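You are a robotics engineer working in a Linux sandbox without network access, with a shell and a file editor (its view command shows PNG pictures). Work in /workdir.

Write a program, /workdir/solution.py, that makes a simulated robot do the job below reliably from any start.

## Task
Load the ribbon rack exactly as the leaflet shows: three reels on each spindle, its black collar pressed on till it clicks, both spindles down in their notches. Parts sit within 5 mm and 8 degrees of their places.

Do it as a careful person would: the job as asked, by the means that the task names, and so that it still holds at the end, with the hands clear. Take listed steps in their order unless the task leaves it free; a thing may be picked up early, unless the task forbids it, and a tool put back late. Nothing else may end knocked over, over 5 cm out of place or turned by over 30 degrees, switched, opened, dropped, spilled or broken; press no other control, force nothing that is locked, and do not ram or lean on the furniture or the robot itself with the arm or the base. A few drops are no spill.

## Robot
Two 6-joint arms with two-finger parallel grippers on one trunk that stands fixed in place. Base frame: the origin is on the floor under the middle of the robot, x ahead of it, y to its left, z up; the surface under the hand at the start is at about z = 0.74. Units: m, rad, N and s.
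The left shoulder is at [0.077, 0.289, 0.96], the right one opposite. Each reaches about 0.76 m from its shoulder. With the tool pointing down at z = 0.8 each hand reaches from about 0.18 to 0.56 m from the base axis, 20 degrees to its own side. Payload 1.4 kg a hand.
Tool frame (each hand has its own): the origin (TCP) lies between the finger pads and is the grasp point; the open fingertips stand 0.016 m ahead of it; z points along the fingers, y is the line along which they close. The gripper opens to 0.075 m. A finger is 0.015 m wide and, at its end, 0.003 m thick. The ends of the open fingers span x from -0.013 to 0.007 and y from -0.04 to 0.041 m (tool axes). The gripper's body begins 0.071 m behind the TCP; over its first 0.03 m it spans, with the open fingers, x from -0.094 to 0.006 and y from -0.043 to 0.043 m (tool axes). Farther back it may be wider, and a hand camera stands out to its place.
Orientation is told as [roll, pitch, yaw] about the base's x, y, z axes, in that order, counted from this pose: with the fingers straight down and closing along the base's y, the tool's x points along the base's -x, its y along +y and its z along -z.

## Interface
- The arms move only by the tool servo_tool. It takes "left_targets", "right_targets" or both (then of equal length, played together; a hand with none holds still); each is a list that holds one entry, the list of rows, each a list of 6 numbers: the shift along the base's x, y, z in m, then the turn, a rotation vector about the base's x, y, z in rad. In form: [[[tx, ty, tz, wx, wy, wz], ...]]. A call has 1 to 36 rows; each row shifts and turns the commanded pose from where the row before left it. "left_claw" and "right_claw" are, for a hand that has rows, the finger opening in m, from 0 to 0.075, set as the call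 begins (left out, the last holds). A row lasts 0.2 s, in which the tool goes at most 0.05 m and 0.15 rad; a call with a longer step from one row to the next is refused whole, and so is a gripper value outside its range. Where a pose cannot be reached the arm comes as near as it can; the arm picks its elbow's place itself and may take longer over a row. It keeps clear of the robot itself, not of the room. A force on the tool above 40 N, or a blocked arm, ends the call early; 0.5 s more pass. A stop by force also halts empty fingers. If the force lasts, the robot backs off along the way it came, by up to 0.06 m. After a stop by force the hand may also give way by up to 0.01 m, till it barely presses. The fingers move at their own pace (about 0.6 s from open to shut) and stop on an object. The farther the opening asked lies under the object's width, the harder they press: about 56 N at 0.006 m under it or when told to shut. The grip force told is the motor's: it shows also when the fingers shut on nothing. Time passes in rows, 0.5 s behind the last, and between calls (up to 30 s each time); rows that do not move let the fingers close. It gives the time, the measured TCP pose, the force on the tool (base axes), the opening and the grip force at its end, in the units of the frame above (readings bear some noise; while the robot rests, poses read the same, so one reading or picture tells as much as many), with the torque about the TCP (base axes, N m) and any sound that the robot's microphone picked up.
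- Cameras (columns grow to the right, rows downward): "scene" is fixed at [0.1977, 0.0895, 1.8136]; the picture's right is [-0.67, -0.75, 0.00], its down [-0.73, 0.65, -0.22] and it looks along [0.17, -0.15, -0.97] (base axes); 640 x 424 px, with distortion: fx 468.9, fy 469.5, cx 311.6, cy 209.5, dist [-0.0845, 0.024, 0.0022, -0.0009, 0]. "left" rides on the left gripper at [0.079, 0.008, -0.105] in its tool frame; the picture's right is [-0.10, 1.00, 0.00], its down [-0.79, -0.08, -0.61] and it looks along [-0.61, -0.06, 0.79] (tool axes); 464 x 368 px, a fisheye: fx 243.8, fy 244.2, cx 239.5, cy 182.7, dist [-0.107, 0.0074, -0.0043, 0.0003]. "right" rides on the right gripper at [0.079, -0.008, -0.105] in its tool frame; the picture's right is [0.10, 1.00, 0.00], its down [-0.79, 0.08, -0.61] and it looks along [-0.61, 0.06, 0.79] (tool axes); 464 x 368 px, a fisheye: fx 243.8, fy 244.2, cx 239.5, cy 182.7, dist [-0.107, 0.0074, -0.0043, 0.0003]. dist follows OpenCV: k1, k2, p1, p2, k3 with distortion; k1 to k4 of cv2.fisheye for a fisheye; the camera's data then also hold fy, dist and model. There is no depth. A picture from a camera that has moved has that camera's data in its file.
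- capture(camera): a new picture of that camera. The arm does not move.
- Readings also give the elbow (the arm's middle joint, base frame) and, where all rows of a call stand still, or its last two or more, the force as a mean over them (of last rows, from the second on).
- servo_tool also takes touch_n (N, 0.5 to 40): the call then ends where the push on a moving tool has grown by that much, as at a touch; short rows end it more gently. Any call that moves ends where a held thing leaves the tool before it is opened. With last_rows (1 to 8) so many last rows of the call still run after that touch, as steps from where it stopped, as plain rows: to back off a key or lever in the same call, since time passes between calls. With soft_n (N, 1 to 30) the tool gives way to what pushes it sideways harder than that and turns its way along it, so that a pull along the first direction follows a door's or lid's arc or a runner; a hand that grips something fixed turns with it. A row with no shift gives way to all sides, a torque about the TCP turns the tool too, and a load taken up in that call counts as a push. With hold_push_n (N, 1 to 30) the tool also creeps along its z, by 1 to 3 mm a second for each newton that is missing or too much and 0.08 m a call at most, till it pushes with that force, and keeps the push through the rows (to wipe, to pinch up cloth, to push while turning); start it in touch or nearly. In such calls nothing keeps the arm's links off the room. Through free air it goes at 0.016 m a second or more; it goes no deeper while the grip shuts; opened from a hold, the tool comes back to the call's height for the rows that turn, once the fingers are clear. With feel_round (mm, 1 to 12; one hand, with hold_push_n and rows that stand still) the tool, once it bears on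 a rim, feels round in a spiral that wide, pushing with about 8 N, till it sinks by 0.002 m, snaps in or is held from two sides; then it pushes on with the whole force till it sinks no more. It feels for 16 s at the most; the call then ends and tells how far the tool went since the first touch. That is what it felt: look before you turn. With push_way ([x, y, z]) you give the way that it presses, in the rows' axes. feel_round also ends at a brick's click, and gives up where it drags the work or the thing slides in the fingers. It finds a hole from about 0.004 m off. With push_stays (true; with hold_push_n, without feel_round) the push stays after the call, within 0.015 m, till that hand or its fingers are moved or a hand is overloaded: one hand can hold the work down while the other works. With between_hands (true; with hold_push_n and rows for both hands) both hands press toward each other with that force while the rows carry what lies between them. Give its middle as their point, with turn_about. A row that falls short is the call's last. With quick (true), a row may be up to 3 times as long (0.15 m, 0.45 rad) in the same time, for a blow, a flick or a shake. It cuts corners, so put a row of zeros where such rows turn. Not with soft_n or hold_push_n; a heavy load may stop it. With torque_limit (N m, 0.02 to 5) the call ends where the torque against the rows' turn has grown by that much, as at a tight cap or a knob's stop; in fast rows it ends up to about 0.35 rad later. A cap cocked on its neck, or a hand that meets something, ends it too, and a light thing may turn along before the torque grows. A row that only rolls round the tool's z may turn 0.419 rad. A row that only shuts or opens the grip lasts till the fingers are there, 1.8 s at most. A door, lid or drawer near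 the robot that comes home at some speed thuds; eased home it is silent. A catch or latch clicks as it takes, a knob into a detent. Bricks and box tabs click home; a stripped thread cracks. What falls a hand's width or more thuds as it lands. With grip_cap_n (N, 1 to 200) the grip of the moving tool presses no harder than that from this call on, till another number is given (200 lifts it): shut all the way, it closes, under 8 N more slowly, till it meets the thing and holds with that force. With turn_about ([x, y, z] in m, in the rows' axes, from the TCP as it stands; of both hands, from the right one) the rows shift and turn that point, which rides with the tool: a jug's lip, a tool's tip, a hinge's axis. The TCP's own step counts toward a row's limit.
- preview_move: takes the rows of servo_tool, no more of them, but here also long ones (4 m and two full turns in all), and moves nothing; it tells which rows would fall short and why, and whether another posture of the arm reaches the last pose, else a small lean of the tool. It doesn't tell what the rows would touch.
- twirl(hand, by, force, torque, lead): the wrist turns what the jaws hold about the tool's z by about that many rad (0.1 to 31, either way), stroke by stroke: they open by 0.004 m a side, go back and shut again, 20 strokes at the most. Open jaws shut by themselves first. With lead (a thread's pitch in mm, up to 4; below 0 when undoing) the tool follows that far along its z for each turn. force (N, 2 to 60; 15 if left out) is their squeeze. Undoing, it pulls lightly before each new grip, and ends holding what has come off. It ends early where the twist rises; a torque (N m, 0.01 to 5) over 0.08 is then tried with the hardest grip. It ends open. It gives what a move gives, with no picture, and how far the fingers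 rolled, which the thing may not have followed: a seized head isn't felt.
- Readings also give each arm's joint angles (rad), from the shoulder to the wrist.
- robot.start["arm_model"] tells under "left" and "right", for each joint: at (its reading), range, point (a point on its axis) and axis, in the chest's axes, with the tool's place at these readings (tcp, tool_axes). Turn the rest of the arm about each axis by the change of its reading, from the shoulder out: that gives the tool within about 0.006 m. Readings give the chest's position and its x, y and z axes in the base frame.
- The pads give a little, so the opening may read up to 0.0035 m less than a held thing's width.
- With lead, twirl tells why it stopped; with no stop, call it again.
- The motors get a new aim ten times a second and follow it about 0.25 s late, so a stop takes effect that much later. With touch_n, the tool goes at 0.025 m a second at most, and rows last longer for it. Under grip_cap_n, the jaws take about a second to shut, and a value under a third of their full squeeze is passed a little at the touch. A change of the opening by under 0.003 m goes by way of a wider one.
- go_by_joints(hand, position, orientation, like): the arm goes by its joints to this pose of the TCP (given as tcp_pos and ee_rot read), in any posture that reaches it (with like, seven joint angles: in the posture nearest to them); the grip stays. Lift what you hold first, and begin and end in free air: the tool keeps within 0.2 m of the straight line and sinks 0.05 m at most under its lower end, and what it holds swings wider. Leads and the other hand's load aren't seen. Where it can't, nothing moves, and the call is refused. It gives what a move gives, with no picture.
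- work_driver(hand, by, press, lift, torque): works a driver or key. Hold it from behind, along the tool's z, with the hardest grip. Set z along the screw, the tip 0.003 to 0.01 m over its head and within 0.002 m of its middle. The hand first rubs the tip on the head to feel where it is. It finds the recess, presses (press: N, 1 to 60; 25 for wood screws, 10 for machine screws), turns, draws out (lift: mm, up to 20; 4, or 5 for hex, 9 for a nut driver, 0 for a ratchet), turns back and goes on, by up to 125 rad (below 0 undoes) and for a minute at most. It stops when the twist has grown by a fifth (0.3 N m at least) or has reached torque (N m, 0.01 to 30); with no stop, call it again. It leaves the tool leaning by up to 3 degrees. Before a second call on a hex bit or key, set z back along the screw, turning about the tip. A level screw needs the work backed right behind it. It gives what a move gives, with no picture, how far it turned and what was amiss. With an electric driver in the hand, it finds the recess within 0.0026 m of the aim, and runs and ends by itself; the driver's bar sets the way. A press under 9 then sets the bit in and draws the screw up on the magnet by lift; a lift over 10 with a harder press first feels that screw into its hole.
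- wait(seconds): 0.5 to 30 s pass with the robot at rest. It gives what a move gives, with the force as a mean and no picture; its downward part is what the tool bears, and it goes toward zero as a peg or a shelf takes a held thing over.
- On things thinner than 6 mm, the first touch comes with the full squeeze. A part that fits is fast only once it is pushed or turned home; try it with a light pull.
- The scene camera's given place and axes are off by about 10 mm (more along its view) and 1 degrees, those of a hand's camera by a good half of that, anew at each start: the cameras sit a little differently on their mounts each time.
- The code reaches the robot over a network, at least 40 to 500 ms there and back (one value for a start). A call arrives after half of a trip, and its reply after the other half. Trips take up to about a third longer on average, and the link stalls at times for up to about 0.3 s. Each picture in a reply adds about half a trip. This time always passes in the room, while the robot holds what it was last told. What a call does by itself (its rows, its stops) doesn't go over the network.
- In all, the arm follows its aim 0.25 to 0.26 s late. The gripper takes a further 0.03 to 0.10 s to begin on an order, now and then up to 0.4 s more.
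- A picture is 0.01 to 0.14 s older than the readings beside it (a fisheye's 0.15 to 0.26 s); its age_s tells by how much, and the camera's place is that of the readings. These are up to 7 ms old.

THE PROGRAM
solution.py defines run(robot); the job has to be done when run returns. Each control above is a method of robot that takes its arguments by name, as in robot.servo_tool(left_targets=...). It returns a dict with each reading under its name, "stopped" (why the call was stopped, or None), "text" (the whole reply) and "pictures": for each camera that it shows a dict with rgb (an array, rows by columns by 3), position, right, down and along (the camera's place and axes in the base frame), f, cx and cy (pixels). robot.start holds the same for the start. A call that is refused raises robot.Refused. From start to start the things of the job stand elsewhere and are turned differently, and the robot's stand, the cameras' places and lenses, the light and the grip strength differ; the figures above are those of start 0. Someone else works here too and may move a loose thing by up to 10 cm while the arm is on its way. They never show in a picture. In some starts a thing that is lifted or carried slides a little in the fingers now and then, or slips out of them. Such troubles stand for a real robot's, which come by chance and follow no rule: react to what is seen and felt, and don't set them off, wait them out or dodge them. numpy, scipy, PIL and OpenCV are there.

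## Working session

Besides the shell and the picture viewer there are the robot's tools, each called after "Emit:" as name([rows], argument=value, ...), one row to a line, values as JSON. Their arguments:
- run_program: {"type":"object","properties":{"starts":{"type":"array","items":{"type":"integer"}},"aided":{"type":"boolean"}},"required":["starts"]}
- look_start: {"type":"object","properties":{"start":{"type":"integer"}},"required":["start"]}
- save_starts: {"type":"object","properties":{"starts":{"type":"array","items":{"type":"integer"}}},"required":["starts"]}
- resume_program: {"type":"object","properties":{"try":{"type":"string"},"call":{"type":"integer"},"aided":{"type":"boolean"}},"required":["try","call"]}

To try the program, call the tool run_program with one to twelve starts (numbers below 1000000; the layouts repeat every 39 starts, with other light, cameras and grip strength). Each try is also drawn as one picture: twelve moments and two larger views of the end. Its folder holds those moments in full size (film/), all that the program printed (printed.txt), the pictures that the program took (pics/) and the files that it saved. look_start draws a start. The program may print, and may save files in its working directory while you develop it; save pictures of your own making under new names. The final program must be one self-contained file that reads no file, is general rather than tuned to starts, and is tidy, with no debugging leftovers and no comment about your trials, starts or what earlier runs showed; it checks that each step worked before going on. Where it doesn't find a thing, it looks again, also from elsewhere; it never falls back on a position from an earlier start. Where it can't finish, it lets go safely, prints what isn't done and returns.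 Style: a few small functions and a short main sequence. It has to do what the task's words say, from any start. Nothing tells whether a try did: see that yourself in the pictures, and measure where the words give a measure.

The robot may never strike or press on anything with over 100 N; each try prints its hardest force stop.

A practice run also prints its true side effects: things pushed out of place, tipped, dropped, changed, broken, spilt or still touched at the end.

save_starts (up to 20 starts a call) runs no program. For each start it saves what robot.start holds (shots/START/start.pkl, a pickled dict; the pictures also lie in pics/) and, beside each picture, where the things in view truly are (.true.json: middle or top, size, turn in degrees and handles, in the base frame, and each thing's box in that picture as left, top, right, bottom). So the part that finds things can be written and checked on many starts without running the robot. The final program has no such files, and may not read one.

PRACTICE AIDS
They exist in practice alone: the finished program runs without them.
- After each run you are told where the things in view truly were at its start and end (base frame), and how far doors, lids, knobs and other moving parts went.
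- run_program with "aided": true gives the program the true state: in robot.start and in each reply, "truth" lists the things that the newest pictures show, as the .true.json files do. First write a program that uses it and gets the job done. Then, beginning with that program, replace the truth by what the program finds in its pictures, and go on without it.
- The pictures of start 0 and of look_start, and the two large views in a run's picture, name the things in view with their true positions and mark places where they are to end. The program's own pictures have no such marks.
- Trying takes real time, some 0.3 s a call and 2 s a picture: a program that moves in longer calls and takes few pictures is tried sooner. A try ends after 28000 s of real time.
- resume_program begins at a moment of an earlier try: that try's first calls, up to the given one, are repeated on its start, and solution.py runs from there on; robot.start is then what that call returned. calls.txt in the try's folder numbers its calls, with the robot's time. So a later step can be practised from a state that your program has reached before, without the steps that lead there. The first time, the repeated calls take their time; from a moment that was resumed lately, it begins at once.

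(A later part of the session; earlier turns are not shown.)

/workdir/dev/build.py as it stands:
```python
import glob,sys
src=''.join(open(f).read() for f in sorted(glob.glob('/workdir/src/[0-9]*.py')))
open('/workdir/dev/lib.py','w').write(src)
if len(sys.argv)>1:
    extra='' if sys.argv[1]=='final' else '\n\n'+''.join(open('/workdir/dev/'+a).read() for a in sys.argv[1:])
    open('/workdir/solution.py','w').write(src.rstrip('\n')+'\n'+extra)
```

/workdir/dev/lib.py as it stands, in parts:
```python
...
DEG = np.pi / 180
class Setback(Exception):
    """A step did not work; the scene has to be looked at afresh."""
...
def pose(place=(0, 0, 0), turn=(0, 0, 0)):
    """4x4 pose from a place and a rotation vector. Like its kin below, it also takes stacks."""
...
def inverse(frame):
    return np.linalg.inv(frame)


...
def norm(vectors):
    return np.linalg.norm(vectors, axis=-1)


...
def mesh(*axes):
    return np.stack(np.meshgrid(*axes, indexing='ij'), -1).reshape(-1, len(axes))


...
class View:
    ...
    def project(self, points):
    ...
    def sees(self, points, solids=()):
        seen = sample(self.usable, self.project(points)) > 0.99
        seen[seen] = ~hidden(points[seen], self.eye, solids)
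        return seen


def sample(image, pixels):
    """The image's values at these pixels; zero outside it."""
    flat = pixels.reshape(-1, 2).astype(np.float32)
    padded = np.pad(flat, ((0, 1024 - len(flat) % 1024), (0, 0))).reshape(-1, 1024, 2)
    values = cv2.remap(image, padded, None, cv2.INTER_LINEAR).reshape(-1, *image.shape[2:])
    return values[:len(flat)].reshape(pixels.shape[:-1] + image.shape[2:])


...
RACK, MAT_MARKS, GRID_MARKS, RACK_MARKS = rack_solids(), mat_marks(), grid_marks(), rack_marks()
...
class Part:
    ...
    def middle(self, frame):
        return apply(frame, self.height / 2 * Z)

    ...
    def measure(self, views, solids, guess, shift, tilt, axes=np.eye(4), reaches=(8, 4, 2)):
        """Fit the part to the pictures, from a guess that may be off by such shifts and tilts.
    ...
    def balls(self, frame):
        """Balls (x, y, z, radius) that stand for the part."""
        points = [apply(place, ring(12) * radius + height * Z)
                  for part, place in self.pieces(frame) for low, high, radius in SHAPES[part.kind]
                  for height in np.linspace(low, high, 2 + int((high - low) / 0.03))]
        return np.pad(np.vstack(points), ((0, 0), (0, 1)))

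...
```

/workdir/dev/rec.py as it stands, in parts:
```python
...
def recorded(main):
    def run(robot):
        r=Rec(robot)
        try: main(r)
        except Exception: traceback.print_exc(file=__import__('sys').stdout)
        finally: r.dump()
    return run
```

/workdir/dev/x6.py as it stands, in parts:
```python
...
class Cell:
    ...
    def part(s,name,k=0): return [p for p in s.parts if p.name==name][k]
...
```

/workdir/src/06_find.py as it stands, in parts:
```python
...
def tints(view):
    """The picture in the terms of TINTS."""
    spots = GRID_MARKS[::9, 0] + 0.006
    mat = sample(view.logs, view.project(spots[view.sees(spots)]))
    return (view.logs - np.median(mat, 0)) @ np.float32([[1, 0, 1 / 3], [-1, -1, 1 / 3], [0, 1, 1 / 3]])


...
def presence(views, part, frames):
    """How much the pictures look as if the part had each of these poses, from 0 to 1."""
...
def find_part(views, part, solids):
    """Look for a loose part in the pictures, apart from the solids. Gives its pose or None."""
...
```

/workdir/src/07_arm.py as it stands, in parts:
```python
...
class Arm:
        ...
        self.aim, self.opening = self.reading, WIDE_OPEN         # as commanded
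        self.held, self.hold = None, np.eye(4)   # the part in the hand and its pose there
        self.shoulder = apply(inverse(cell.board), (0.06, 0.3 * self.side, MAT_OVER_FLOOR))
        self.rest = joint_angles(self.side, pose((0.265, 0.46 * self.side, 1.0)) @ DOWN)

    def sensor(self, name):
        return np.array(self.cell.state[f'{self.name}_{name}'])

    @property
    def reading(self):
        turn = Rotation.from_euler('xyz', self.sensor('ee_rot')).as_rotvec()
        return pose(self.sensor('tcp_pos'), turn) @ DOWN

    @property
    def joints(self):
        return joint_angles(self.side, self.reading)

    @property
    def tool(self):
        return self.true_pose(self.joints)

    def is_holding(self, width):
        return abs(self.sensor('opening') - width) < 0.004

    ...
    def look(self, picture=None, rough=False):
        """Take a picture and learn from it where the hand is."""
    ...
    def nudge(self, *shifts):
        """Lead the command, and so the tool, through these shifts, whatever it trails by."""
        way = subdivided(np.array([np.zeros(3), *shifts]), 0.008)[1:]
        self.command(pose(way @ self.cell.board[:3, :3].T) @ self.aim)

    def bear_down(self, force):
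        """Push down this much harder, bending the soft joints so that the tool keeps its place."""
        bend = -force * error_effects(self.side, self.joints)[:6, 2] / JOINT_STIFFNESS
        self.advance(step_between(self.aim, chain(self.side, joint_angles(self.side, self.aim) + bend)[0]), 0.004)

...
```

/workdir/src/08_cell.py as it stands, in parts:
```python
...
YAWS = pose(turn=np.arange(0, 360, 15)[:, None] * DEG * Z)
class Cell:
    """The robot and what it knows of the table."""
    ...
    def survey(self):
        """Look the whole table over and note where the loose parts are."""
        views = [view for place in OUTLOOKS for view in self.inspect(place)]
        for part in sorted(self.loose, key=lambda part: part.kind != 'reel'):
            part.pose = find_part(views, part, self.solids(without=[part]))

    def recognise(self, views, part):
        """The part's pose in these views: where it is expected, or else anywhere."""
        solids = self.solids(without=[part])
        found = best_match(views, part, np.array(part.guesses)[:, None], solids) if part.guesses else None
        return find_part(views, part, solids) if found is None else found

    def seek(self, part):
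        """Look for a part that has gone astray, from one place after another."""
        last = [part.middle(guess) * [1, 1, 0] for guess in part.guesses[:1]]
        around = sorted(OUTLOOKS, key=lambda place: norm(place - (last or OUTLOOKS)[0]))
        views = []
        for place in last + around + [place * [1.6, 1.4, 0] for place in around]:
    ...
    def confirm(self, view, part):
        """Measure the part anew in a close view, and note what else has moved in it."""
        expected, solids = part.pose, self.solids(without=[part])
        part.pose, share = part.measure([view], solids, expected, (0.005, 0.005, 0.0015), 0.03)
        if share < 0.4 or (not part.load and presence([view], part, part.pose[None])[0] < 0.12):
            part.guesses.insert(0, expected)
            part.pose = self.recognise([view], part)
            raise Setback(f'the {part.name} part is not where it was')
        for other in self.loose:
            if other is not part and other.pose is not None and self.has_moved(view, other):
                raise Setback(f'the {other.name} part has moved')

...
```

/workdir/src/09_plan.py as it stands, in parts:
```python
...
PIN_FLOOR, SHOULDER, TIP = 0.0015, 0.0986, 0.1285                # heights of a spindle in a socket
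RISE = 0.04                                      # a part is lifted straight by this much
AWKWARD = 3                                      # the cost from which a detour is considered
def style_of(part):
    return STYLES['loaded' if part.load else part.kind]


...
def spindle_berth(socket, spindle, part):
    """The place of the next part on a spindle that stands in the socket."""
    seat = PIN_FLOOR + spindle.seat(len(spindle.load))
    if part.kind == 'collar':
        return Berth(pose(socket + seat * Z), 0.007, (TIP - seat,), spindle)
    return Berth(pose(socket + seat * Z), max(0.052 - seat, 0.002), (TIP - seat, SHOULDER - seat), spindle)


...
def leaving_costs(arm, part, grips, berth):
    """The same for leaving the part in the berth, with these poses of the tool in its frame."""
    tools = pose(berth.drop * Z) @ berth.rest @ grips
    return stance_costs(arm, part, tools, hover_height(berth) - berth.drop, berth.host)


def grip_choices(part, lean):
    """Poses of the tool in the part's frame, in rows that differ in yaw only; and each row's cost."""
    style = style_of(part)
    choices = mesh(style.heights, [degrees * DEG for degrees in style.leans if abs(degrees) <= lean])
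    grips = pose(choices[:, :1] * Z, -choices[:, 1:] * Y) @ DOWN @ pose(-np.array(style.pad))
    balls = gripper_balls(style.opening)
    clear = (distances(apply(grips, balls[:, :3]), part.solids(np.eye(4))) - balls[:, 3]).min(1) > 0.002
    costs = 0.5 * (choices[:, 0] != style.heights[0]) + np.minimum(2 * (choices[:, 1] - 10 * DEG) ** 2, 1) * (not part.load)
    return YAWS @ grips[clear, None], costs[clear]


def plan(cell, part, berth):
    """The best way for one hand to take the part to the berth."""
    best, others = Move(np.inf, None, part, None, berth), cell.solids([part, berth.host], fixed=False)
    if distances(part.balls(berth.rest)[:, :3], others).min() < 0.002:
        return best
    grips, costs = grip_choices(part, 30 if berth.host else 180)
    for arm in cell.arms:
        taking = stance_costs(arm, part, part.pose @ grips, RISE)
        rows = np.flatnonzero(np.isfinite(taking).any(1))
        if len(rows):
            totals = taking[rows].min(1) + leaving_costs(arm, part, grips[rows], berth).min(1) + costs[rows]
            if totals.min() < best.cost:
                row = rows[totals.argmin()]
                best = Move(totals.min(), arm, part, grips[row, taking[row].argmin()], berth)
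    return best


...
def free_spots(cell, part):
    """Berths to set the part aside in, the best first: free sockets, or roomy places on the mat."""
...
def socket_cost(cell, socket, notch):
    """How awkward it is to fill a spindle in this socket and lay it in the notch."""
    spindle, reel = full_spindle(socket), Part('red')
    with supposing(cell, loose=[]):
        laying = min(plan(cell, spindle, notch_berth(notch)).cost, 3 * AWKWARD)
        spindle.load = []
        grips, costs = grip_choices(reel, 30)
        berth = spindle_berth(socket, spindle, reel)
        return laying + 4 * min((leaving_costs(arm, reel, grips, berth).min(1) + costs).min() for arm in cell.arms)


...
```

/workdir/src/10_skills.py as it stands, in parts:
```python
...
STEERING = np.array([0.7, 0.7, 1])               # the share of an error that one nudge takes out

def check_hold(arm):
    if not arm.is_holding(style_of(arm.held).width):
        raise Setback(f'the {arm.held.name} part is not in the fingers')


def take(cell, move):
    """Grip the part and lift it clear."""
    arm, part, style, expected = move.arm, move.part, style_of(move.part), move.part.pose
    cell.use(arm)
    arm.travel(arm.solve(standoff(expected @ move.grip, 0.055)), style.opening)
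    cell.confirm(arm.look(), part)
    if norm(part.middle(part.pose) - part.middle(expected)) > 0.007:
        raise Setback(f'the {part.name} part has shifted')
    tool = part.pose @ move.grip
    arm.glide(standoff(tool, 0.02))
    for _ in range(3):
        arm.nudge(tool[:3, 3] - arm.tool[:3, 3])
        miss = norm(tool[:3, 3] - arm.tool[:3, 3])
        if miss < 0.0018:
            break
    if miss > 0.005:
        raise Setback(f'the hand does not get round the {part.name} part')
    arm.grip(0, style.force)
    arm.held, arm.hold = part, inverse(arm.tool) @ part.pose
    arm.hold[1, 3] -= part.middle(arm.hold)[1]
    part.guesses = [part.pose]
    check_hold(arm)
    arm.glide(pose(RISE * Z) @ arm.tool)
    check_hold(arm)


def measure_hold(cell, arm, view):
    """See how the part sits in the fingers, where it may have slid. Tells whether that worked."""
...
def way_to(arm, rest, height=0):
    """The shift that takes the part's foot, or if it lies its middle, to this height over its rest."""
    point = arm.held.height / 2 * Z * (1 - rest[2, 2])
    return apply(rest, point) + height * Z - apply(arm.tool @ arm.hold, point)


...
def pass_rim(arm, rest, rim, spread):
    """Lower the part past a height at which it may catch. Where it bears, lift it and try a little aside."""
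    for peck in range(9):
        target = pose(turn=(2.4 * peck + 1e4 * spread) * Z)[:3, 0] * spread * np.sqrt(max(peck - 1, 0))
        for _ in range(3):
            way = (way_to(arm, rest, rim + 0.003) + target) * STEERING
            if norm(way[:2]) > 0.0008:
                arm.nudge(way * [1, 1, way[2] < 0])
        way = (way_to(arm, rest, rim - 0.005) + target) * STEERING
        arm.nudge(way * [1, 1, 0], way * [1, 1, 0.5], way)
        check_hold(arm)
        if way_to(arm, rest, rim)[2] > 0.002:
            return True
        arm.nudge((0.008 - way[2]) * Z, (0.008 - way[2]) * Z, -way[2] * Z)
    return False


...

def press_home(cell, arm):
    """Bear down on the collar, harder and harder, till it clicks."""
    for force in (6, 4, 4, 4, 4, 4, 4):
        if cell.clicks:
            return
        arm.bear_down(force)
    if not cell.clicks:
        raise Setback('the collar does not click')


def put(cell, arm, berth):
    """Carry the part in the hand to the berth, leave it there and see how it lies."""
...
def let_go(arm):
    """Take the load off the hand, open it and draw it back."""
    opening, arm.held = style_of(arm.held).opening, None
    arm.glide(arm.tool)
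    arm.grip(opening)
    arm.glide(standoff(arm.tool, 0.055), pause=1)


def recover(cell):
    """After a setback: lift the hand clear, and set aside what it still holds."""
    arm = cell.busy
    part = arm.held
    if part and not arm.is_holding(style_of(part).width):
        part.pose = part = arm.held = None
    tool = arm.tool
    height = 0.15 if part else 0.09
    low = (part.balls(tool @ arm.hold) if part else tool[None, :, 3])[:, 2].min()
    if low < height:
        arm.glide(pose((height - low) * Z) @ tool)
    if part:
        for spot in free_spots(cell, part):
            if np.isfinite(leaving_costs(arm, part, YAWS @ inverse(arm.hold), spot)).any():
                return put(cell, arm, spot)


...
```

```bash
cd /workdir && grep -h "heard" runs/0*/printed.txt | sed 's/.*heard/heard/' | sort | uniq -c; cp -r src bak/src_3; python3 - <<'E'
import re
def sub(f,a,b,n=1):
    s=open('/workdir/src/'+f).read(); assert s.count(a)>=1,(f,a); open('/workdir/src/'+f,'w').write(s.replace(a,b) if n==0 else s.replace(a,b,n))
sub('06_find.py',"""    spots = GRID_MARKS[::9, 0] + 0.006
    mat = sample(view.logs, view.project(spots[view.sees(spots)]))
    return (view.logs - np.median(mat, 0)) @""","""    spots = GRID_MARKS[::9, 0] + (0.006, 0.006, 0)
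    pixels = view.project(spots[view.sees(spots, RACK)])
    mat = sample(view.logs, pixels)[np.argsort(sample(view.blueness, pixels))[len(pixels) // 4:]]
    return (view.logs - np.median(mat, 0)) @""")
sub('08_cell.py',"""        if share < 0.4 or (not part.load and presence([view], part, part.pose[None])[0] < 0.12):""","""        if share < 0.42:""")
sub('08_cell.py',"""        solids = self.solids(without=[part])
        if view.sees(part.balls(part.pose)[:, :3], solids).mean() > 0.8 \\
                and presence([view], part, part.pose[None])[0] < 0.08:
            found = find_part([view], part, solids)
            if found is not None and 0.008 < norm(part.middle(found) - part.middle(part.pose)) < 0.13:
                part.pose = found
                return True
        return False
""","""        \"\"\"Whether a part near by is gone from its place in the view. If so, it is to be sought.\"\"\"
        solids = self.solids(without=[part])
        if norm(part.middle(part.pose) - view.eye) < 0.2 and view.sees(part.balls(part.pose)[:, :3], solids).mean() > 0.6 \\
                and presence([view], part, part.pose[None])[0] < 0.05 \\
                and part.measure([view], solids, part.pose, 0.004, 0.05)[1] < 0.25:
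            part.pose, part.guesses = None, [part.pose]
        return part.pose is None
""")
sub('07_arm.py',"""    def is_holding(self, width):""","""    @property
    def lag(self):
        \"\"\"How far the command is ahead of the tool.\"\"\"
        return (self.aim - self.reading)[:3, 3] @ self.cell.board[:3, :3]

    def is_holding(self, width):""")
sub('10_skills.py',"""        way = (way_to(arm, rest, rim - 0.005) + target) * STEERING
""","""        way = (way_to(arm, rest, rim - 0.01) + target) * STEERING - arm.lag * Z
""")
sub('10_skills.py',"""        if way_to(arm, rest, rim)[2] > 0.002:
            return True
        arm.nudge((0.008 - way[2]) * Z, (0.008 - way[2]) * Z, -way[2] * Z)
""","""        if way_to(arm, rest, rim)[2] > 0.0035:
            return True
        arm.nudge(0.022 * Z, 0.022 * Z, 0.0115 * Z)
""")
sub('10_skills.py','''def press_home(cell, arm):
    """Bear down on the collar, harder and harder, till it clicks."""
    for force in (6, 4, 4, 4, 4, 4, 4):
        if cell.clicks:
            return
        arm.bear_down(force)
    if not cell.clicks:
        raise Setback('the collar does not click')
''','''def press_home(cell, arm, berth):
    """Bear down on the collar, harder and harder, till it clicks."""
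    for force in (6, 4, 4, 4, 4):
        if not cell.clicks:
            arm.bear_down(force)
    if not cell.clicks and way_to(arm, berth.rest)[2] < -0.001:
        raise Setback('the collar does not click')
    cell.clicks = 1
''')
sub('10_skills.py',"        press_home(cell, arm)\n","        press_home(cell, arm, berth)\n")
sub('10_skills.py','''    if part:
        for spot in free_spots(cell, part):
            if np.isfinite(leaving_costs(arm, part, YAWS @ inverse(arm.hold), spot)).any():
                return put(cell, arm, spot)
''','''    if part:
        set_aside(cell, arm)
''')
sub('10_skills.py','''def recover(cell):''','''def set_aside(cell, arm):
    """Put the part in the hand down where there is room, letting go as low as the hand gets."""
    measure_hold(cell, arm, arm.look())
    spots = list(free_spots(cell, arm.held))
    for drop in (0, 0.005, 0.012):
        for spot in (spot._replace(drop=drop) for spot in spots):
            if np.isfinite(leaving_costs(arm, arm.held, YAWS @ inverse(arm.hold), spot)).any():
                return put(cell, arm, spot)
    raise Setback(f'there is no place for the {arm.held.name} part')


def recover(cell):''')
sub('10_skills.py','''        part.pose = part = arm.held = None
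''','''        part.pose = part = arm.held = None
    if part and part.kind == 'collar' and cell.clicks:
        return let_go(arm)
''')
sub('10_skills.py','''    arm, part, style, expected = move.arm, move.part, style_of(move.part), move.part.pose
''','''    arm, part, style, expected = move.arm, move.part, style_of(move.part), move.part.pose
    cell.clicks = 0
''')
sub('10_skills.py','''    check_hold(arm)
    cell.clicks = 0
''','''    check_hold(arm)
''')
sub('09_plan.py','''def grip_choices(part, lean):
    """Poses of the tool in the part's frame, in rows that differ in yaw only; and each row's cost."""
    style = style_of(part)
    choices = mesh(style.heights, [degrees * DEG for degrees in style.leans if abs(degrees) <= lean])
''','''def grip_choices(part, berth):
    """Poses of the tool in the part's frame, in rows that differ in yaw only; and each row's cost."""
    style = style_of(part)
    choices = mesh(style.heights, np.array(THREADING_LEANS if berth.host else style.leans) * DEG)
''')
sub('09_plan.py','''    costs = 0.5 * (choices[:, 0] != style.heights[0]) + np.minimum(2 * (choices[:, 1] - 10 * DEG) ** 2, 1) * (not part.load)
''','''    costs = np.minimum(2 * (choices[:, 1] - 10 * DEG) ** 2, 1) + 2 * (choices[:, 1] > 35 * DEG) * len(berth.rims)
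    costs = 0.5 * (choices[:, 0] != style.heights[0]) + costs * (not part.load)
''')
sub('09_plan.py',"grip_choices(part, 30 if berth.host else 180)","grip_choices(part, berth)")
sub('09_plan.py','''        grips, costs = grip_choices(reel, 30)
        berth = spindle_berth(socket, spindle, reel)
''','''        berth = spindle_berth(socket, spindle, reel)
        grips, costs = grip_choices(reel, berth)
''')
sub('09_plan.py',"RISE = 0.04 ","THREADING_LEANS = -10, 0, 10, 20                 # at which the camera sees a bore well\nRISE = 0.04 ")
E
cat > dev/x_survey.py <<'E'
def only_survey(robot):
    cell=Cell(robot); cell.survey()
run=recorded(only_survey)
E
rm -f dev/replay.json; python3 dev/build.py log.py x_survey.py
```

```text
      2 heard': 'snap'}
      1 heard': 'thud'}
```

Emit:
run_program(starts=[41,42,43,44,45,46], aided=true)

```text
start 41: the program ran to its end; ended at 38 s after 18 calls; force stops 0; side effects: none; picture: runs/016_start41/film.png
truly, at the start (base frame, m): wooden spindle middle [0.297, -0.054, 0.813], turned 160.0 degrees; red ribbon reel middle [0.323, 0.021, 0.76], turned 38.0 degrees; white ribbon reel middle [0.331, 0.326, 0.76], turned 71.0 degrees; green ribbon reel middle [0.505, 0.406, 0.76], turned -40.0 degrees; wooden spindle middle [0.342, 0.158, 0.813], turned -169.0 degrees; blue ribbon reel middle [0.448, -0.207, 0.76], turned -90.0 degrees; yellow ribbon reel middle [0.526, 0.199, 0.76], turned -114.0 degrees; pink ribbon reel middle [0.588, 0.039, 0.76], turned 15.0 degrees; black collar middle [0.345, 0.404, 0.755], turned 154.0 degrees; black collar middle [0.488, -0.049, 0.755], turned -42.0 degrees; ribbon rack middle [0.46, 0.085, 0.796], turned -90.0 degrees; ribbon project board middle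 [0.44, 0.085, 0.754], turned -90.0 degrees
truly, at the end (base frame, m): wooden spindle middle [0.297, -0.054, 0.813], turned 160.0 degrees; red ribbon reel middle [0.323, 0.021, 0.76], turned 38.0 degrees; white ribbon reel middle [0.331, 0.326, 0.76], turned 71.0 degrees; green ribbon reel middle [0.505, 0.406, 0.76], turned -40.0 degrees; wooden spindle middle [0.342, 0.158, 0.813], turned -169.0 degrees; blue ribbon reel middle [0.448, -0.207, 0.76], turned -90.0 degrees; yellow ribbon reel middle [0.526, 0.199, 0.76], turned -114.0 degrees; pink ribbon reel middle [0.588, 0.039, 0.76], turned 15.0 degrees; black collar middle [0.345, 0.404, 0.755], turned 154.0 degrees; black collar middle [0.488, -0.049, 0.755], turned -42.0 degrees; ribbon rack middle [0.46, 0.085, 0.796], turned -90.0 degrees; ribbon project board middle [0.44, 0.085, 0.754], turned -90.0 degrees
   0     0s   look l  334/431 [ 0.2 -8.3 -1.2  0.4 -4.1  2.6]
   0     0s   look r  367/514 [ 12.3 -16.7  -1.4  -0.    2.2   2.7]
   0     0s board [450.   81.8 749. ] 2.055174699925779
   1     7s      travel r [-190.4 -549.8  247.4] lag [0.5 3.2 2.5] F [ 1.2 -1.1  2.3] 
   2     9s      travel l [-92.3 287.9 200.6] lag [ 2.3  2.  -0.8] F [-1.6 -1.3 -0.3] 
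   3     9s   look l  621/856 [-4.9  0.1 -4.7 -0.5  0.4 -0.1]
   4    13s      travel l [ 75.7 276.4 202.8] lag [ 2.5 -0.3 -2.9] F [-2.9  0.6 -1.9] 
   5    13s   look l  372/540 [-2.2  3.3 -1.8  0.3  0.3  0.4]
   6    16s      travel l [ 18.3 121.7 197.7] lag [ 0.2 -1.8  2.3] F [ 2.4 -1.   0.3] 
   7    16s   look l  618/926 [-1.2  2.4 -0.3  0.5  0.1  0. ]
   8    20s      travel l [-89.9  90.9 200.5] lag [-0.2 -0.9 -0.5] F [-2.2  2.1 -1.1] 
   9    20s   look l  612/945 [-0.1  0.7 -0.4  0.5 -0.2  0.2]
  10    24s      travel l [-176.1  382.   251.7] lag [-2.6 -1.8 -0.1] F [2.3 0.5 1.3] 
  11    27s      travel r [ -90.5 -291.5  202. ] lag [ 0.5  1.5 -2. ] F [-6.  -1.  -1.4] 
  12    27s   look r  529/751 [ 6.1  6.3  1.   1.  -0.7  0. ]
  13    30s      travel r [  79.7 -301.6  201.3] lag [-1.5 -2.2 -1.4] F [-14.3  -3.   -6. ] 
  14    30s   look r  712/922 [-1.1 -0.5  5.8  0.3 -0.4  0.2]
  15    34s      travel r [  29.9 -147.2  196.2] lag [ 0.  -0.5  4. ] F [-2.6 -2.7 -1.6] 
  16    34s   look r  708/974 [ 0.5 -2.5 -1.9 -0.1 -0.   0. ]
  17    38s      travel r [-125.9 -126.6  198.9] lag [-2.  -1.2  1.2] F [1.1 2.3 0.8] 
  18    38s   look r  717/995 [-1.4  0.7 -0.5 -0.3 -0.1 -0.1]
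  18    38s survey spindle (array([-98.2,  73.8,  63.3]), 0)
  18    38s survey red (array([-117.3,  -64. ,   10.6]), 1)
  18    38s survey white (array([-108.8,  241.2,   11.5]), 1)
  18    38s survey green (array([ 64.5, 321.1,  11.5]), 1)
  18    38s survey collar (array([  48. , -134.1,    6.1]), 2)
  18    38s survey spindle (array([-143.1, -138.5,   63.2]), 1)
  18    38s survey blue (array([   7.5, -291.7,   11.6]), 2)
  18    38s survey yellow (array([ 86.4, 114. ,   9.8]), 2)
  18    38s survey pink (array([148. , -46.2,  10.4]), 2)
  18    38s survey collar (array([-95. , 319.2,   4.1]), 7)

start 42: the program ran to its end; ended at 38 s after 18 calls; force stops 0; side effects: none; picture: runs/016_start42/film.png
truly, at the start (base frame, m): wooden spindle middle [0.469, -0.118, 0.813], turned -89.0 degrees; red ribbon reel middle [0.4, -0.175, 0.76], turned 68.0 degrees; white ribbon reel middle [0.251, 0.329, 0.759], turned 50.0 degrees; green ribbon reel middle [0.42, 0.28, 0.76], turned 130.0 degrees; wooden spindle middle [0.39, -0.392, 0.804], turned -11.0 degrees; blue ribbon reel middle [0.233, -0.036, 0.76], turned 165.0 degrees; yellow ribbon reel middle [0.477, 0.183, 0.76], turned 132.0 degrees; pink ribbon reel middle [0.254, -0.311, 0.76], turned -134.0 degrees; black collar middle [0.244, 0.177, 0.755], turned 41.0 degrees; black collar middle [0.237, -0.217, 0.755], turned 55.0 degrees; ribbon rack middle [0.36, -0.015, 0.796], turned -90.0 degrees; ribbon project board middle [0.34, -0.015, 0.754], turned -90.0 degrees; ribbon leaflet middle [0.65, 0.022, 0.873], turned -93.0 degrees
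truly, at the end (base frame, m): wooden spindle middle [0.469, -0.118, 0.813], turned -89.0 degrees; red ribbon reel middle [0.4, -0.175, 0.76], turned 68.0 degrees; white ribbon reel middle [0.251, 0.329, 0.759], turned 50.0 degrees; green ribbon reel middle [0.42, 0.28, 0.76], turned 130.0 degrees; wooden spindle middle [0.39, -0.392, 0.804], turned -11.0 degrees; blue ribbon reel middle [0.233, -0.036, 0.76], turned 165.0 degrees; yellow ribbon reel middle [0.477, 0.183, 0.76], turned 132.0 degrees; pink ribbon reel middle [0.254, -0.311, 0.76], turned -134.0 degrees; black collar middle [0.244, 0.177, 0.755], turned 41.0 degrees; black collar middle [0.237, -0.217, 0.755], turned 55.0 degrees; ribbon rack middle [0.36, -0.015, 0.796], turned -90.0 degrees; ribbon project board middle [0.34, -0.015, 0.754], turned -90.0 degrees; ribbon leaflet middle [0.65, 0.022, 0.873], turned -93.0 degrees
   0     0s   look l  513/693 [ 9.  -9.7  0.7 -2.2 -0.9 -0.5]
   0     0s   look r  726/1031 [-8.6 -8.7  0.9  0.8 -1.4 -2.8]
   0     0s board [340.9 -27.3 749. ] -3.674403251382449
   1     6s      travel r [ -65.1 -445.2  248.1] lag [1.  2.2 1.8] F [ 3.1 -1.7  1.6] 
   2     8s      travel l [-90.8 289.2 201.9] lag [ 0.8  0.7 -1.9] F [ 4.6 -0.1  2.1] 
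   3     8s   look l  668/947 [ 5.2 -0.6 -0.1 -0.4 -0.6  0. ]
   4    12s      travel l [ 74.7 289.1 201.8] lag [ 1.6  0.9 -1.8] F [-2.3 -1.  -0.7] 
   5    12s   look l  507/760 [-0.5 -5.5  0.  -0.5  0.  -0.1]
   6    16s      travel l [ 83.8 118.7 200.5] lag [-0.1 -1.9 -0.5] F [-0.5  1.   0. ] 
   7    16s   look l  645/954 [ 1.1  2.3 -1.   0.5 -0.1  0.3]
   8    19s      travel l [-87.6  90.8 198.1] lag [-2.3 -1.   1.9] F [ 0.2  1.7 -1.8] 
   9    19s   look l  778/1069 [ 1.  -0.8 -2.   0.3 -0.3  0.1]
  10    24s      travel l [-77.  475.5 249.6] lag [-0.3  0.7  0. ] F [1.4 0.  0.7] 
  11    26s      travel r [ -90.5 -292.   199.7] lag [0.5 2.1 0.3] F [ 2.6 -0.8  0.8] 
  12    26s   look r  574/924 [-6.6  0.5  3.7  0.8 -1.3 -0.2]
  13    30s      travel r [  74.1 -291.8  199. ] lag [2.2 1.9 1. ] F [-2.9 -1.  -1.1] 
  14    30s   look r  473/734 [-0.2 -1.3  1.3 -0.  -0.   0.1]
  15    33s      travel r [  82.9 -120.8  199.9] lag [0.5 4.  0.1] F [-2.3 -1.1  0.1] 
  16    33s   look r  554/943 [ 0.6 -1.7 -0.2 -0.3 -0.3 -0. ]
  17    37s      travel r [-88.8 -88.8 200.2] lag [-1.1 -1.3 -0.2] F [3.9 2.9 1.3] 
  18    37s   look r  605/977 [-0.4  1.6 -1.8 -0.4 -0.2 -0.1]
  18    37s survey spindle None
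  18    37s survey red (array([  59.6, -160. ,   11.3]), 3)
  18    37s survey white None
  18    37s survey green (array([ 79.2, 295.1,  11.9]), 1)
  18    37s survey collar (array([-103.1, -201.9,    5.7]), 2)
  18    37s survey spindle None
  18    37s survey blue (array([-107.3,  -21.2,   10.1]), 1)
  18    37s survey yellow (array([137. , 198.2,  10.5]), 1)
  18    37s survey pink (array([ -86.8, -295.9,   11.2]), 2)
  18    37s survey collar (array([-96. , 192.1,   6. ]), 2)

start 43: the program ran to its end; ended at 33 s after 18 calls; force stops 0; side effects: none; picture: runs/016_start43/film.png
truly, at the start (base frame, m): wooden spindle middle [0.471, -0.089, 0.813], turned -117.0 degrees; red ribbon reel middle [0.254, -0.064, 0.76], turned 30.0 degrees; white ribbon reel middle [0.274, 0.304, 0.76], turned 150.0 degrees; green ribbon reel middle [0.264, 0.158, 0.76], turned -11.0 degrees; wooden spindle middle [0.338, -0.084, 0.813], turned 177.0 degrees; blue ribbon reel middle [0.29, -0.281, 0.76], turned 1.0 degrees; yellow ribbon reel middle [0.458, 0.157, 0.76], turned 65.0 degrees; pink ribbon reel middle [0.44, -0.262, 0.76], turned 41.0 degrees; black collar middle [0.515, 0.328, 0.755], turned -106.0 degrees; black collar middle [0.527, 0.034, 0.755], turned 81.0 degrees; ribbon rack middle [0.41, 0.035, 0.796], turned -90.0 degrees; ribbon project board middle [0.39, 0.035, 0.754], turned -90.0 degrees
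truly, at the end (base frame, m): wooden spindle middle [0.471, -0.089, 0.813], turned -117.0 degrees; red ribbon reel middle [0.254, -0.064, 0.76], turned 30.0 degrees; white ribbon reel middle [0.274, 0.304, 0.76], turned 150.0 degrees; green ribbon reel middle [0.264, 0.158, 0.76], turned -11.0 degrees; wooden spindle middle [0.338, -0.084, 0.813], turned 177.0 degrees; blue ribbon reel middle [0.29, -0.281, 0.76], turned 1.0 degrees; yellow ribbon reel middle [0.458, 0.157, 0.76], turned 65.0 degrees; pink ribbon reel middle [0.44, -0.262, 0.76], turned 41.0 degrees; black collar middle [0.515, 0.328, 0.755], turned -106.0 degrees; black collar middle [0.527, 0.034, 0.755], turned 81.0 degrees; ribbon rack middle [0.41, 0.035, 0.796], turned -90.0 degrees; ribbon project board middle [0.39, 0.035, 0.754], turned -90.0 degrees; ribbon leaflet middle [0.712, 0.034, 0.873], turned -97.0 degrees
   0     0s   look l  644/860 [ 0.4 -5.4  0.6  2.3 -1.  -4.1]
   0     0s   look r  421/647 [  2.  -12.    0.   -0.4   0.1  -0.2]
   0     0s board [392.4  27.3 749. ] 0.0
   1     7s      travel r [-130.6 -498.1  250.6] lag [-0.   2.7  0.1] F [-0.2 -0.8 -0.6] 
   2     9s      travel l [-91.1 289.9 199.5] lag [1.2 0.1 0.5] F [2.7 0.  0.7] 
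   3     9s   look l  600/890 [-0.7 -1.7 -0.3 -0.2 -0.2 -0.1]
   4    12s      travel l [ 75.8 292.  201.8] lag [ 0.6 -2.  -1.8] F [0.3 0.  0.2] 
   5    12s   look l  533/701 [-0.7  1.3 -3.6  0.1  0.7  0.4]
   6    15s      travel l [ 79.4 103.3 201.1] lag [-1.1  0.6 -1.1] F [ 8.5 -2.7  2.4] 
   7    15s   look l  624/874 [ 0.   1.2 -0.3  0.3 -0.2  0. ]
   8    18s      travel l [-87.8  88.9 198.4] lag [-2.2  1.   1.6] F [ 1.1 -0.3  1.1] 
   9    18s   look l  681/949 [ 2.1  0.4 -1.5  0.9 -0.5  0.2]
  10    22s      travel l [-127.2  427.8  248.9] lag [-2.5 -1.6  2.3] F [4.7 2.1 2.3] 
  11    24s      travel r [ -90.8 -291.3  200.7] lag [ 0.8  1.3 -0.7] F [1.8 0.1 1.4] 
  12    24s   look r  451/686 [ 1.7  1.2  0.8  1.  -0.7 -0.2]
  13    27s      travel r [  75.3 -289.4  200.7] lag [ 1.1 -0.5 -0.6] F [-3.7 -0.1 -1.3] 
  14    27s   look r  499/756 [-0.3  2.6  2.3  0.3  0.1  0.5]
  15    30s      travel r [  84.8 -118.4  203.8] lag [-1.2  1.6 -3.8] F [-4.3 -2.  -2.3] 
  16    30s   look r  599/927 [ 0.9 -3.5 -0.1 -0.3 -0.2 -0.3]
  17    33s      travel r [-87.7 -90.7 199.2] lag [-2.3  0.7  0.8] F [-0.8 -1.7 -0.4] 
  18    33s   look r  515/909 [-1.5  1.8 -1.7 -0.2 -0.3 -0.1]
  18    33s     fit blue 0 0.91 at [-101.7 -316.2   -1.2] moved [ 1.1 -3.  -1.3] axis [ 3.9  1.4 57.1] turned 4.2
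  18    33s survey spindle (array([  81.2, -124.4,   63.6]), 0)
  18    33s survey red (array([-136.3,  -99.5,   10.1]), 1)
  18    33s survey white (array([-115.9,  269.1,   11.8]), 1)
  18    33s survey green (array([-126.3,  122.9,   10.5]), 3)
  18    33s survey collar (array([137. ,  -1.1,   5.8]), 2)
  18    33s survey spindle (array([ -52.2, -119.1,   63.5]), 0)
  18    33s survey blue (array([-100.9, -316. ,    9.7]), 4)
  18    33s survey yellow (array([ 68.1, 122.3,  10.5]), 1)
  18    33s survey pink (array([  49.4, -296.5,   11.2]), 3)
  18    33s survey collar (array([124.8, 293. ,   6.1]), 2)

start 44: the program ran to its end; ended at 32 s after 18 calls; force stops 0; side effects: none; picture: runs/016_start44/film.png
truly, at the start (base frame, m): wooden spindle middle [0.301, 0.323, 0.813], turned 13.0 degrees; red ribbon reel middle [0.528, -0.154, 0.76], turned -101.0 degrees; white ribbon reel middle [0.434, 0.318, 0.76], turned 106.0 degrees; green ribbon reel middle [0.324, 0.156, 0.76], turned -15.0 degrees; wooden spindle middle [0.635, -0.224, 0.751], turned -93.0 degrees; blue ribbon reel middle [0.437, -0.342, 0.751], turned -169.0 degrees; yellow ribbon reel middle [0.513, 0.218, 0.76], turned 100.0 degrees; pink ribbon reel middle [0.329, -0.23, 0.76], turned 178.0 degrees; black collar middle [0.408, 0.4, 0.746], turned -52.0 degrees; black collar middle [0.509, -0.077, 0.755], turned -65.0 degrees; ribbon rack middle [0.41, 0.035, 0.796], turned -90.0 degrees; ribbon project board middle [0.39, 0.035, 0.754], turned -90.0 degrees
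truly, at the end (base frame, m): wooden spindle middle [0.301, 0.323, 0.813], turned 13.0 degrees; red ribbon reel middle [0.528, -0.154, 0.76], turned -101.0 degrees; white ribbon reel middle [0.434, 0.318, 0.76], turned 106.0 degrees; green ribbon reel middle [0.324, 0.156, 0.76], turned -15.0 degrees; wooden spindle middle [0.635, -0.224, 0.751], turned -93.0 degrees; blue ribbon reel middle [0.437, -0.342, 0.751], turned -169.0 degrees; yellow ribbon reel middle [0.513, 0.218, 0.76], turned 100.0 degrees; pink ribbon reel middle [0.329, -0.23, 0.76], turned 178.0 degrees; black collar middle [0.408, 0.4, 0.746], turned -52.0 degrees; black collar middle [0.509, -0.077, 0.755], turned -65.0 degrees; ribbon rack middle [0.41, 0.035, 0.796], turned -90.0 degrees; ribbon project board middle [0.39, 0.035, 0.754], turned -90.0 degrees; ribbon leaflet middle [0.702, 0.037, 0.873], turned -93.0 degrees
   0     0s   look l  521/695 [10.   5.5  0.1  2.1  0.8 -2.3]
   0     0s   look r  401/635 [-16.3   4.3  -0.4   0.5  -2.4  -3.4]
   0     0s board [390.7  37.1 749. ] -2.055174699925779
   1     5s      travel r [-124.6 -496.2  248.7] lag [-1.2  0.9  1.6] F [ 0.8  0.3 -1. ] 
   2     7s      travel l [-89.7 292.2 199. ] lag [-0.3 -2.2  1. ] F [2.1 0.8 1.1] 
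   3     7s   look l  628/852 [-0.6  2.5 -0.1  0.1 -0.2  0.1]
   4    10s      travel l [ 75.6 291.2 201.4] lag [ 0.8 -1.2 -1.4] F [-3.1 -0.3 -0.9] 
   5    10s   look l  530/759 [-0.5 -1.4 -0.6 -0.   0.   0.2]
   6    13s      travel l [ 78.1 102.3 200.5] lag [ 0.1  1.6 -0.5] F [-3.6  2.9 -0.2] 
   7    13s   look l  665/942 [-0.7  1.2  1.   0.3 -0.3 -0.2]
   8    16s      travel l [-88.1  90.3 198.5] lag [-1.8 -0.4  1.6] F [ 1.4 -0.5  0.4] 
   9    16s   look l  624/896 [ 1.6  0.9 -0.4  0.3 -0.5  0.2]
  10    20s      travel l [-126.3  426.4  252. ] lag [-1.5 -2.5  1. ] F [ 0.5 -0.4 -0.9] 
  11    23s      travel r [ -90.8 -289.6  201.5] lag [ 0.7 -0.4 -1.5] F [ 0.2 -0.8  0.5] 
  12    23s   look r  464/761 [ 2.9  2.5  1.4 -0.1 -0.4 -0.1]
  13    26s      travel r [  74.8 -287.5  200.5] lag [ 1.7 -2.4 -0.5] F [-2.3 -0.1  0. ] 
  14    26s   look r  506/772 [-0.6  1.4 -5.1  0.   0.5  0.3]
  15    29s      travel r [  85.4 -117.5  201.4] lag [-1.9  0.6 -1.4] F [ 0.6 -0.3  1.2] 
  16    29s   look r  587/932 [ 2.  -2.   1.3  0.  -0.5 -0.3]
  17    32s      travel r [-86.9 -89.1 198.5] lag [-3.  -1.1  1.5] F [7.2 6.6 2.3] 
  18    32s   look r  634/1013 [-0.7  1.2 -1.2 -0.2 -0.2 -0. ]
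  18    32s survey spindle (array([-89. , 288.7,  63.1]), 0)
  18    32s survey red (array([ 137.5, -189.3,   11.5]), 2)
  18    32s survey white (array([ 43.7, 283.2,  12. ]), 0)
  18    32s survey green (array([-66.3, 121.1,  11.2]), 2)
  18    32s survey collar (array([ 119.2, -112.3,    6.1]), 2)
  18    32s survey spindle None
  18    32s survey blue (array([  45.9, -376.3,    3.5]), 1)
  18    32s survey yellow (array([123.3, 183.1,  10.3]), 1)
  18    32s survey pink (array([ -61.7, -264.8,   11. ]), 3)
  18    32s survey collar (array([ 17.9, 364.8,  -4.1]), 3)

start 45: the program ran to its end; ended at 39 s after 18 calls; force stops 0; side effects: none; picture: runs/016_start45/film.png
truly, at the start (base frame, m): wooden spindle middle [0.4, 0.282, 0.804], turned 130.0 degrees; red ribbon reel middle [0.499, -0.23, 0.758], turned -86.0 degrees; white ribbon reel middle [0.25, 0.078, 0.76], turned -168.0 degrees; green ribbon reel middle [0.325, 0.263, 0.76], turned 38.0 degrees; wooden spindle middle [0.242, -0.088, 0.813], turned 65.0 degrees; blue ribbon reel middle [0.197, -0.342, 0.76], turned -23.0 degrees; yellow ribbon reel middle [0.392, 0.052, 0.76], turned 46.0 degrees; pink ribbon reel middle [0.454, -0.377, 0.76], turned -96.0 degrees; black collar middle [0.41, -0.214, 0.755], turned -22.0 degrees; black collar middle [0.494, -0.151, 0.754], turned 50.0 degrees; ribbon rack middle [0.36, -0.065, 0.796], turned -90.0 degrees; ribbon project board middle [0.34, -0.065, 0.754], turned -90.0 degrees; ribbon leaflet middle [0.66, -0.184, 0.873], turned -85.0 degrees
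truly, at the end (base frame, m): wooden spindle middle [0.4, 0.282, 0.804], turned 130.0 degrees; red ribbon reel middle [0.499, -0.23, 0.758], turned -86.0 degrees; white ribbon reel middle [0.25, 0.078, 0.76], turned -168.0 degrees; green ribbon reel middle [0.325, 0.263, 0.76], turned 38.0 degrees; wooden spindle middle [0.242, -0.088, 0.813], turned 65.0 degrees; blue ribbon reel middle [0.197, -0.342, 0.76], turned -23.0 degrees; yellow ribbon reel middle [0.392, 0.052, 0.76], turned 46.0 degrees; pink ribbon reel middle [0.454, -0.377, 0.76], turned -96.0 degrees; black collar middle [0.41, -0.214, 0.755], turned -22.0 degrees; black collar middle [0.494, -0.151, 0.754], turned 50.0 degrees; ribbon rack middle [0.36, -0.065, 0.796], turned -90.0 degrees; ribbon project board middle [0.34, -0.065, 0.754], turned -90.0 degrees; ribbon leaflet middle [0.66, -0.184, 0.873], turned -85.0 degrees
   0     0s   look l  466/658 [ 7.7  5.7 -0.5  1.3 -0.6 -2.4]
   0     0s   look r  688/910 [ 8.  -0.2  0.3 -1.4 -1.6  2.3]
   0     0s board [348.7 -64.3 749. ] 0.0
   1     6s      travel r [ -75.5 -405.   250.9] lag [-0.9  4.9  2.1] F [ 1.3 -0.1  0.3] 
   2     9s      travel l [-89.4 288.7 199.9] lag [-0.6  1.3  0.1] F [ 2.2 -1.6  0. ] 
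   3     9s   look l  343/515 [-0.4 -2.7 -2.8 -0.4 -0.2 -0.1]
   4    12s      travel l [ 76.5 303.7 199.6] lag [1.7 0.2 0.4] F [-3.1 -1.  -1.7] 
   5    12s   look l  727/940 [ 0.2 -2.3 -0.3 -0.4  0.6 -0.1]
   6    16s      travel l [ 83.7 117.5 201.5] lag [-0.1 -0.7 -1.6] F [-2.4  2.1 -0.7] 
   7    16s   look l  629/953 [ 2.5  2.7 -0.5  0.2 -0.3  0.2]
   8    20s      travel l [-88.5  90.  198.3] lag [-1.5 -0.   1.8] F [ 1.  -0.8 -1.4] 
   9    20s   look l  583/904 [-0.2 -1.3 -2.1  0.3 -0.3 -0.1]
  10    25s      travel l [-77.5 523.5 249.8] lag [-0.8 -1.7  0.1] F [ 1.3  0.9 -0.8] 
  11    27s      travel r [ -91.2 -292.1  198.3] lag [1.2 2.  1.7] F [ 1.8 -1.5  0.6] 
  12    27s   look r  615/881 [-1.4  4.  -1.3  1.3 -0.9 -0.2]
  13    31s      travel r [  74.3 -290.7  201.6] lag [ 2.1  0.7 -1.6] F [-2.3 -0.2 -0.8] 
  14    31s   look r  499/729 [ 0.8 -0.1  0.5 -0.   0.4 -0.1]
  15    34s      travel r [  78.3 -104.1  199.6] lag [-0.   0.2  0.4] F [-2.1 -0.3 -2.3] 
  16    34s   look r  643/913 [-0.8 -0.4  1.6 -0.6 -0.3  0.1]
  17    38s      travel r [-87.6 -89.2 199.4] lag [-2.4 -0.8  0.6] F [2.  0.8 0.3] 
  18    38s   look r  702/956 [ 0.3 -0.4 -1.  -0.6 -0.5 -0.1]
  18    38s survey spindle (array([-98.5, -23.1,  62.5]), 0)
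  18    38s survey red (array([ 159. , -165.3,    9.2]), 17)
  18    38s survey white (array([-90.1, 143.4,  10.8]), 0)
  18    38s survey green (array([-16.4, 327.9,  12.3]), 2)
  18    38s survey collar (array([  69.8, -149.2,    6.4]), 1)
  18    38s survey spindle (array([ 58.4, 346.5,  54.3]), 4)
  18    38s survey blue (array([-143.7, -276.5,   11.1]), 4)
  18    38s survey yellow (array([ 51.9, 117.1,  10.1]), 1)
  18    38s survey pink (array([ 113.6, -311.6,   11. ]), 1)
  18    38s survey collar None

start 46: the program ran to its end; ended at 36 s after 18 calls; force stops 0; side effects: none; picture: runs/016_start46/film.png
truly, at the start (base frame, m): wooden spindle middle [0.321, 0.044, 0.813], turned -130.0 degrees; red ribbon reel middle [0.328, -0.07, 0.76], turned -174.0 degrees; white ribbon reel middle [0.355, 0.117, 0.76], turned 33.0 degrees; green ribbon reel middle [0.548, 0.121, 0.76], turned 113.0 degrees; wooden spindle middle [0.284, -0.291, 0.804], turned 88.0 degrees; blue ribbon reel middle [0.353, -0.265, 0.76], turned 91.0 degrees; yellow ribbon reel middle [0.364, 0.33, 0.759], turned -35.0 degrees; pink ribbon reel middle [0.506, -0.29, 0.76], turned 1.0 degrees; black collar middle [0.548, 0.29, 0.755], turned -73.0 degrees; black collar middle [0.402, -0.346, 0.755], turned 136.0 degrees; ribbon rack middle [0.46, -0.015, 0.796], turned -90.0 degrees; ribbon project board middle [0.44, -0.015, 0.754], turned -90.0 degrees
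truly, at the end (base frame, m): wooden spindle middle [0.321, 0.044, 0.813], turned -130.0 degrees; red ribbon reel middle [0.328, -0.07, 0.76], turned -174.0 degrees; white ribbon reel middle [0.355, 0.117, 0.76], turned 33.0 degrees; green ribbon reel middle [0.548, 0.121, 0.76], turned 113.0 degrees; wooden spindle middle [0.284, -0.291, 0.804], turned 88.0 degrees; blue ribbon reel middle [0.353, -0.265, 0.76], turned 91.0 degrees; yellow ribbon reel middle [0.364, 0.33, 0.759], turned -35.0 degrees; pink ribbon reel middle [0.506, -0.29, 0.76], turned 1.0 degrees; black collar middle [0.548, 0.29, 0.755], turned -73.0 degrees; black collar middle [0.402, -0.346, 0.755], turned 136.0 degrees; ribbon rack middle [0.46, -0.015, 0.796], turned -90.0 degrees; ribbon project board middle [0.44, -0.015, 0.754], turned -90.0 degrees; ribbon leaflet middle [0.749, -0.002, 0.873], turned -97.0 degrees
   0     0s   look l  467/642 [-13.8 -11.6   1.4  -0.2  -1.7   3.7]
   0     0s   look r  504/712 [-16.2  -9.2  -0.5   1.   -2.    0.5]
   0     0s board [428.2 -27.3 749. ] 0.0
   1     7s      travel r [-176.  -441.1  246.8] lag [-2.9  2.1  1.3] F [ 1.9 -0.4  1.4] 
   2     8s      travel l [-89.3 289.  203.4] lag [-0.8  1.  -3.4] F [0.4 0.  0.6] 
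   3     8s   look l  617/877 [ 0.  -1.8 -0.4 -0.1  0.1 -0.1]
   4    12s      travel l [ 74.9 287.2 201.5] lag [ 1.5  2.8 -1.6] F [-3.5  0.5 -0.6] 
   5    12s   look l  478/687 [-2.3  0.  -6.5 -0.3  0.4 -0. ]
   6    15s      travel l [ 18.  120.3 195.6] lag [ 0.5 -0.4  4.3] F [-5.8  3.4 -3. ] 
   7    15s   look l  618/905 [ 1.   2.  -1.9  0.7 -0.   0.1]
   8    19s      travel l [-89.4  91.2 200.7] lag [-0.6 -1.2 -0.8] F [-2.5  2.6 -1. ] 
   9    19s   look l  714/1037 [ 0.3  0.7 -1.5  0.5 -0.2  0.3]
  10    23s      travel l [-175.4  474.4  251.7] lag [-1.6 -0.3  0.1] F [4.1 0.8 1. ] 
  11    25s      travel r [ -92.4 -291.3  200.2] lag [ 2.4  1.3 -0.4] F [-0.9  0.2  0.4] 
  12    25s   look r  654/939 [ 1.8 -5.6  0.7  1.5 -0.6 -0.3]
  13    29s      travel r [  74.7 -290.6  201.7] lag [ 1.8  0.6 -1.6] F [-3.2  0.  -1.7] 
  14    29s   look r  516/697 [-0.1 -0.9  2.5  0.1 -0.  -0. ]
  15    32s      travel r [  17.6 -118.9  198.9] lag [ 0.9 -1.   1.1] F [2.6 1.7 1.3] 
  16    32s   look r  638/904 [ 0.4 -0.2  0.1 -0.4  0.   0.2]
  17    36s      travel r [-88.4 -92.4 201.3] lag [-1.6  2.4 -1.2] F [0.1 0.5 0.6] 
  18    36s   look r  717/1035 [ 0.4 -0.5 -0.7 -0.6 -0.3 -0.2]
  18    36s survey spindle (array([-119.2,   59.9,   63.3]), 1)
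  18    36s survey red (array([-112.1,  -55. ,   10.5]), 0)
  18    36s survey white (array([-84.9, 132.7,  11.6]), 2)
  18    36s survey green (array([108. , 136.2,  11. ]), 0)
  18    36s survey collar (array([107.6, 304.9,   6.5]), 2)
  18    36s survey spindle (array([-157.8, -281.1,   51.1]), 1)
  18    36s survey blue (array([ -87.1, -249.7,   10.6]), 1)
  18    36s survey yellow (array([-76.5, 344.8,  10.2]), 20)
  18    36s survey pink (array([  65.7, -274.8,   11. ]), 1)
  18    36s survey collar (array([ -38.3, -330.7,    6.1]), 3)
```

```bash
cd /workdir; ls -la --time-style=full-iso runs/01[6-9]*/printed.txt runs/02*/printed.txt; ls runs/016*
```

```text
-rw-r--r-- 1 agent agent 2172 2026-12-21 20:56:32.877691216 +0000 runs/016_start41/printed.txt
-rw-r--r-- 1 agent agent 2061 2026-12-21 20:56:52.341691887 +0000 runs/016_start42/printed.txt
-rw-r--r-- 1 agent agent 2266 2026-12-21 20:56:53.801691937 +0000 runs/016_start43/printed.txt
-rw-r--r-- 1 agent agent 2139 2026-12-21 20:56:59.349692128 +0000 runs/016_start44/printed.txt
-rw-r--r-- 1 agent agent 2112 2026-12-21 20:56:35.117691293 +0000 runs/016_start45/printed.txt
-rw-r--r-- 1 agent agent 2161 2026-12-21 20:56:28.801691075 +0000 runs/016_start46/printed.txt
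runs/016_start41:
calls.txt
film
film.png
pics
printed.txt
rec.pkl
solution.py

runs/016_start42:
calls.txt
film
film.png
pics
printed.txt
rec.pkl
solution.py

runs/016_start43:
calls.txt
film
film.png
pics
printed.txt
rec.pkl
solution.py

runs/016_start44:
calls.txt
film
film.png
pics
printed.txt
rec.pkl
solution.py

runs/016_start45:
calls.txt
film
film.png
pics
printed.txt
rec.pkl
solution.py

runs/016_start46:
calls.txt
film
film.png
pics
printed.txt
rec.pkl
solution.pyls: cannot access 'runs/02*/printed.txt': No such file or directory
```

```bash
cd /workdir && cat > dev/x_survey.py <<'E'
def only_survey(robot):
    cell=Cell(robot); cell.survey()
say=lambda *a: None
run=recorded(only_survey)
E
python3 dev/build.py log.py x_survey.py
```

```text
(no output)
```

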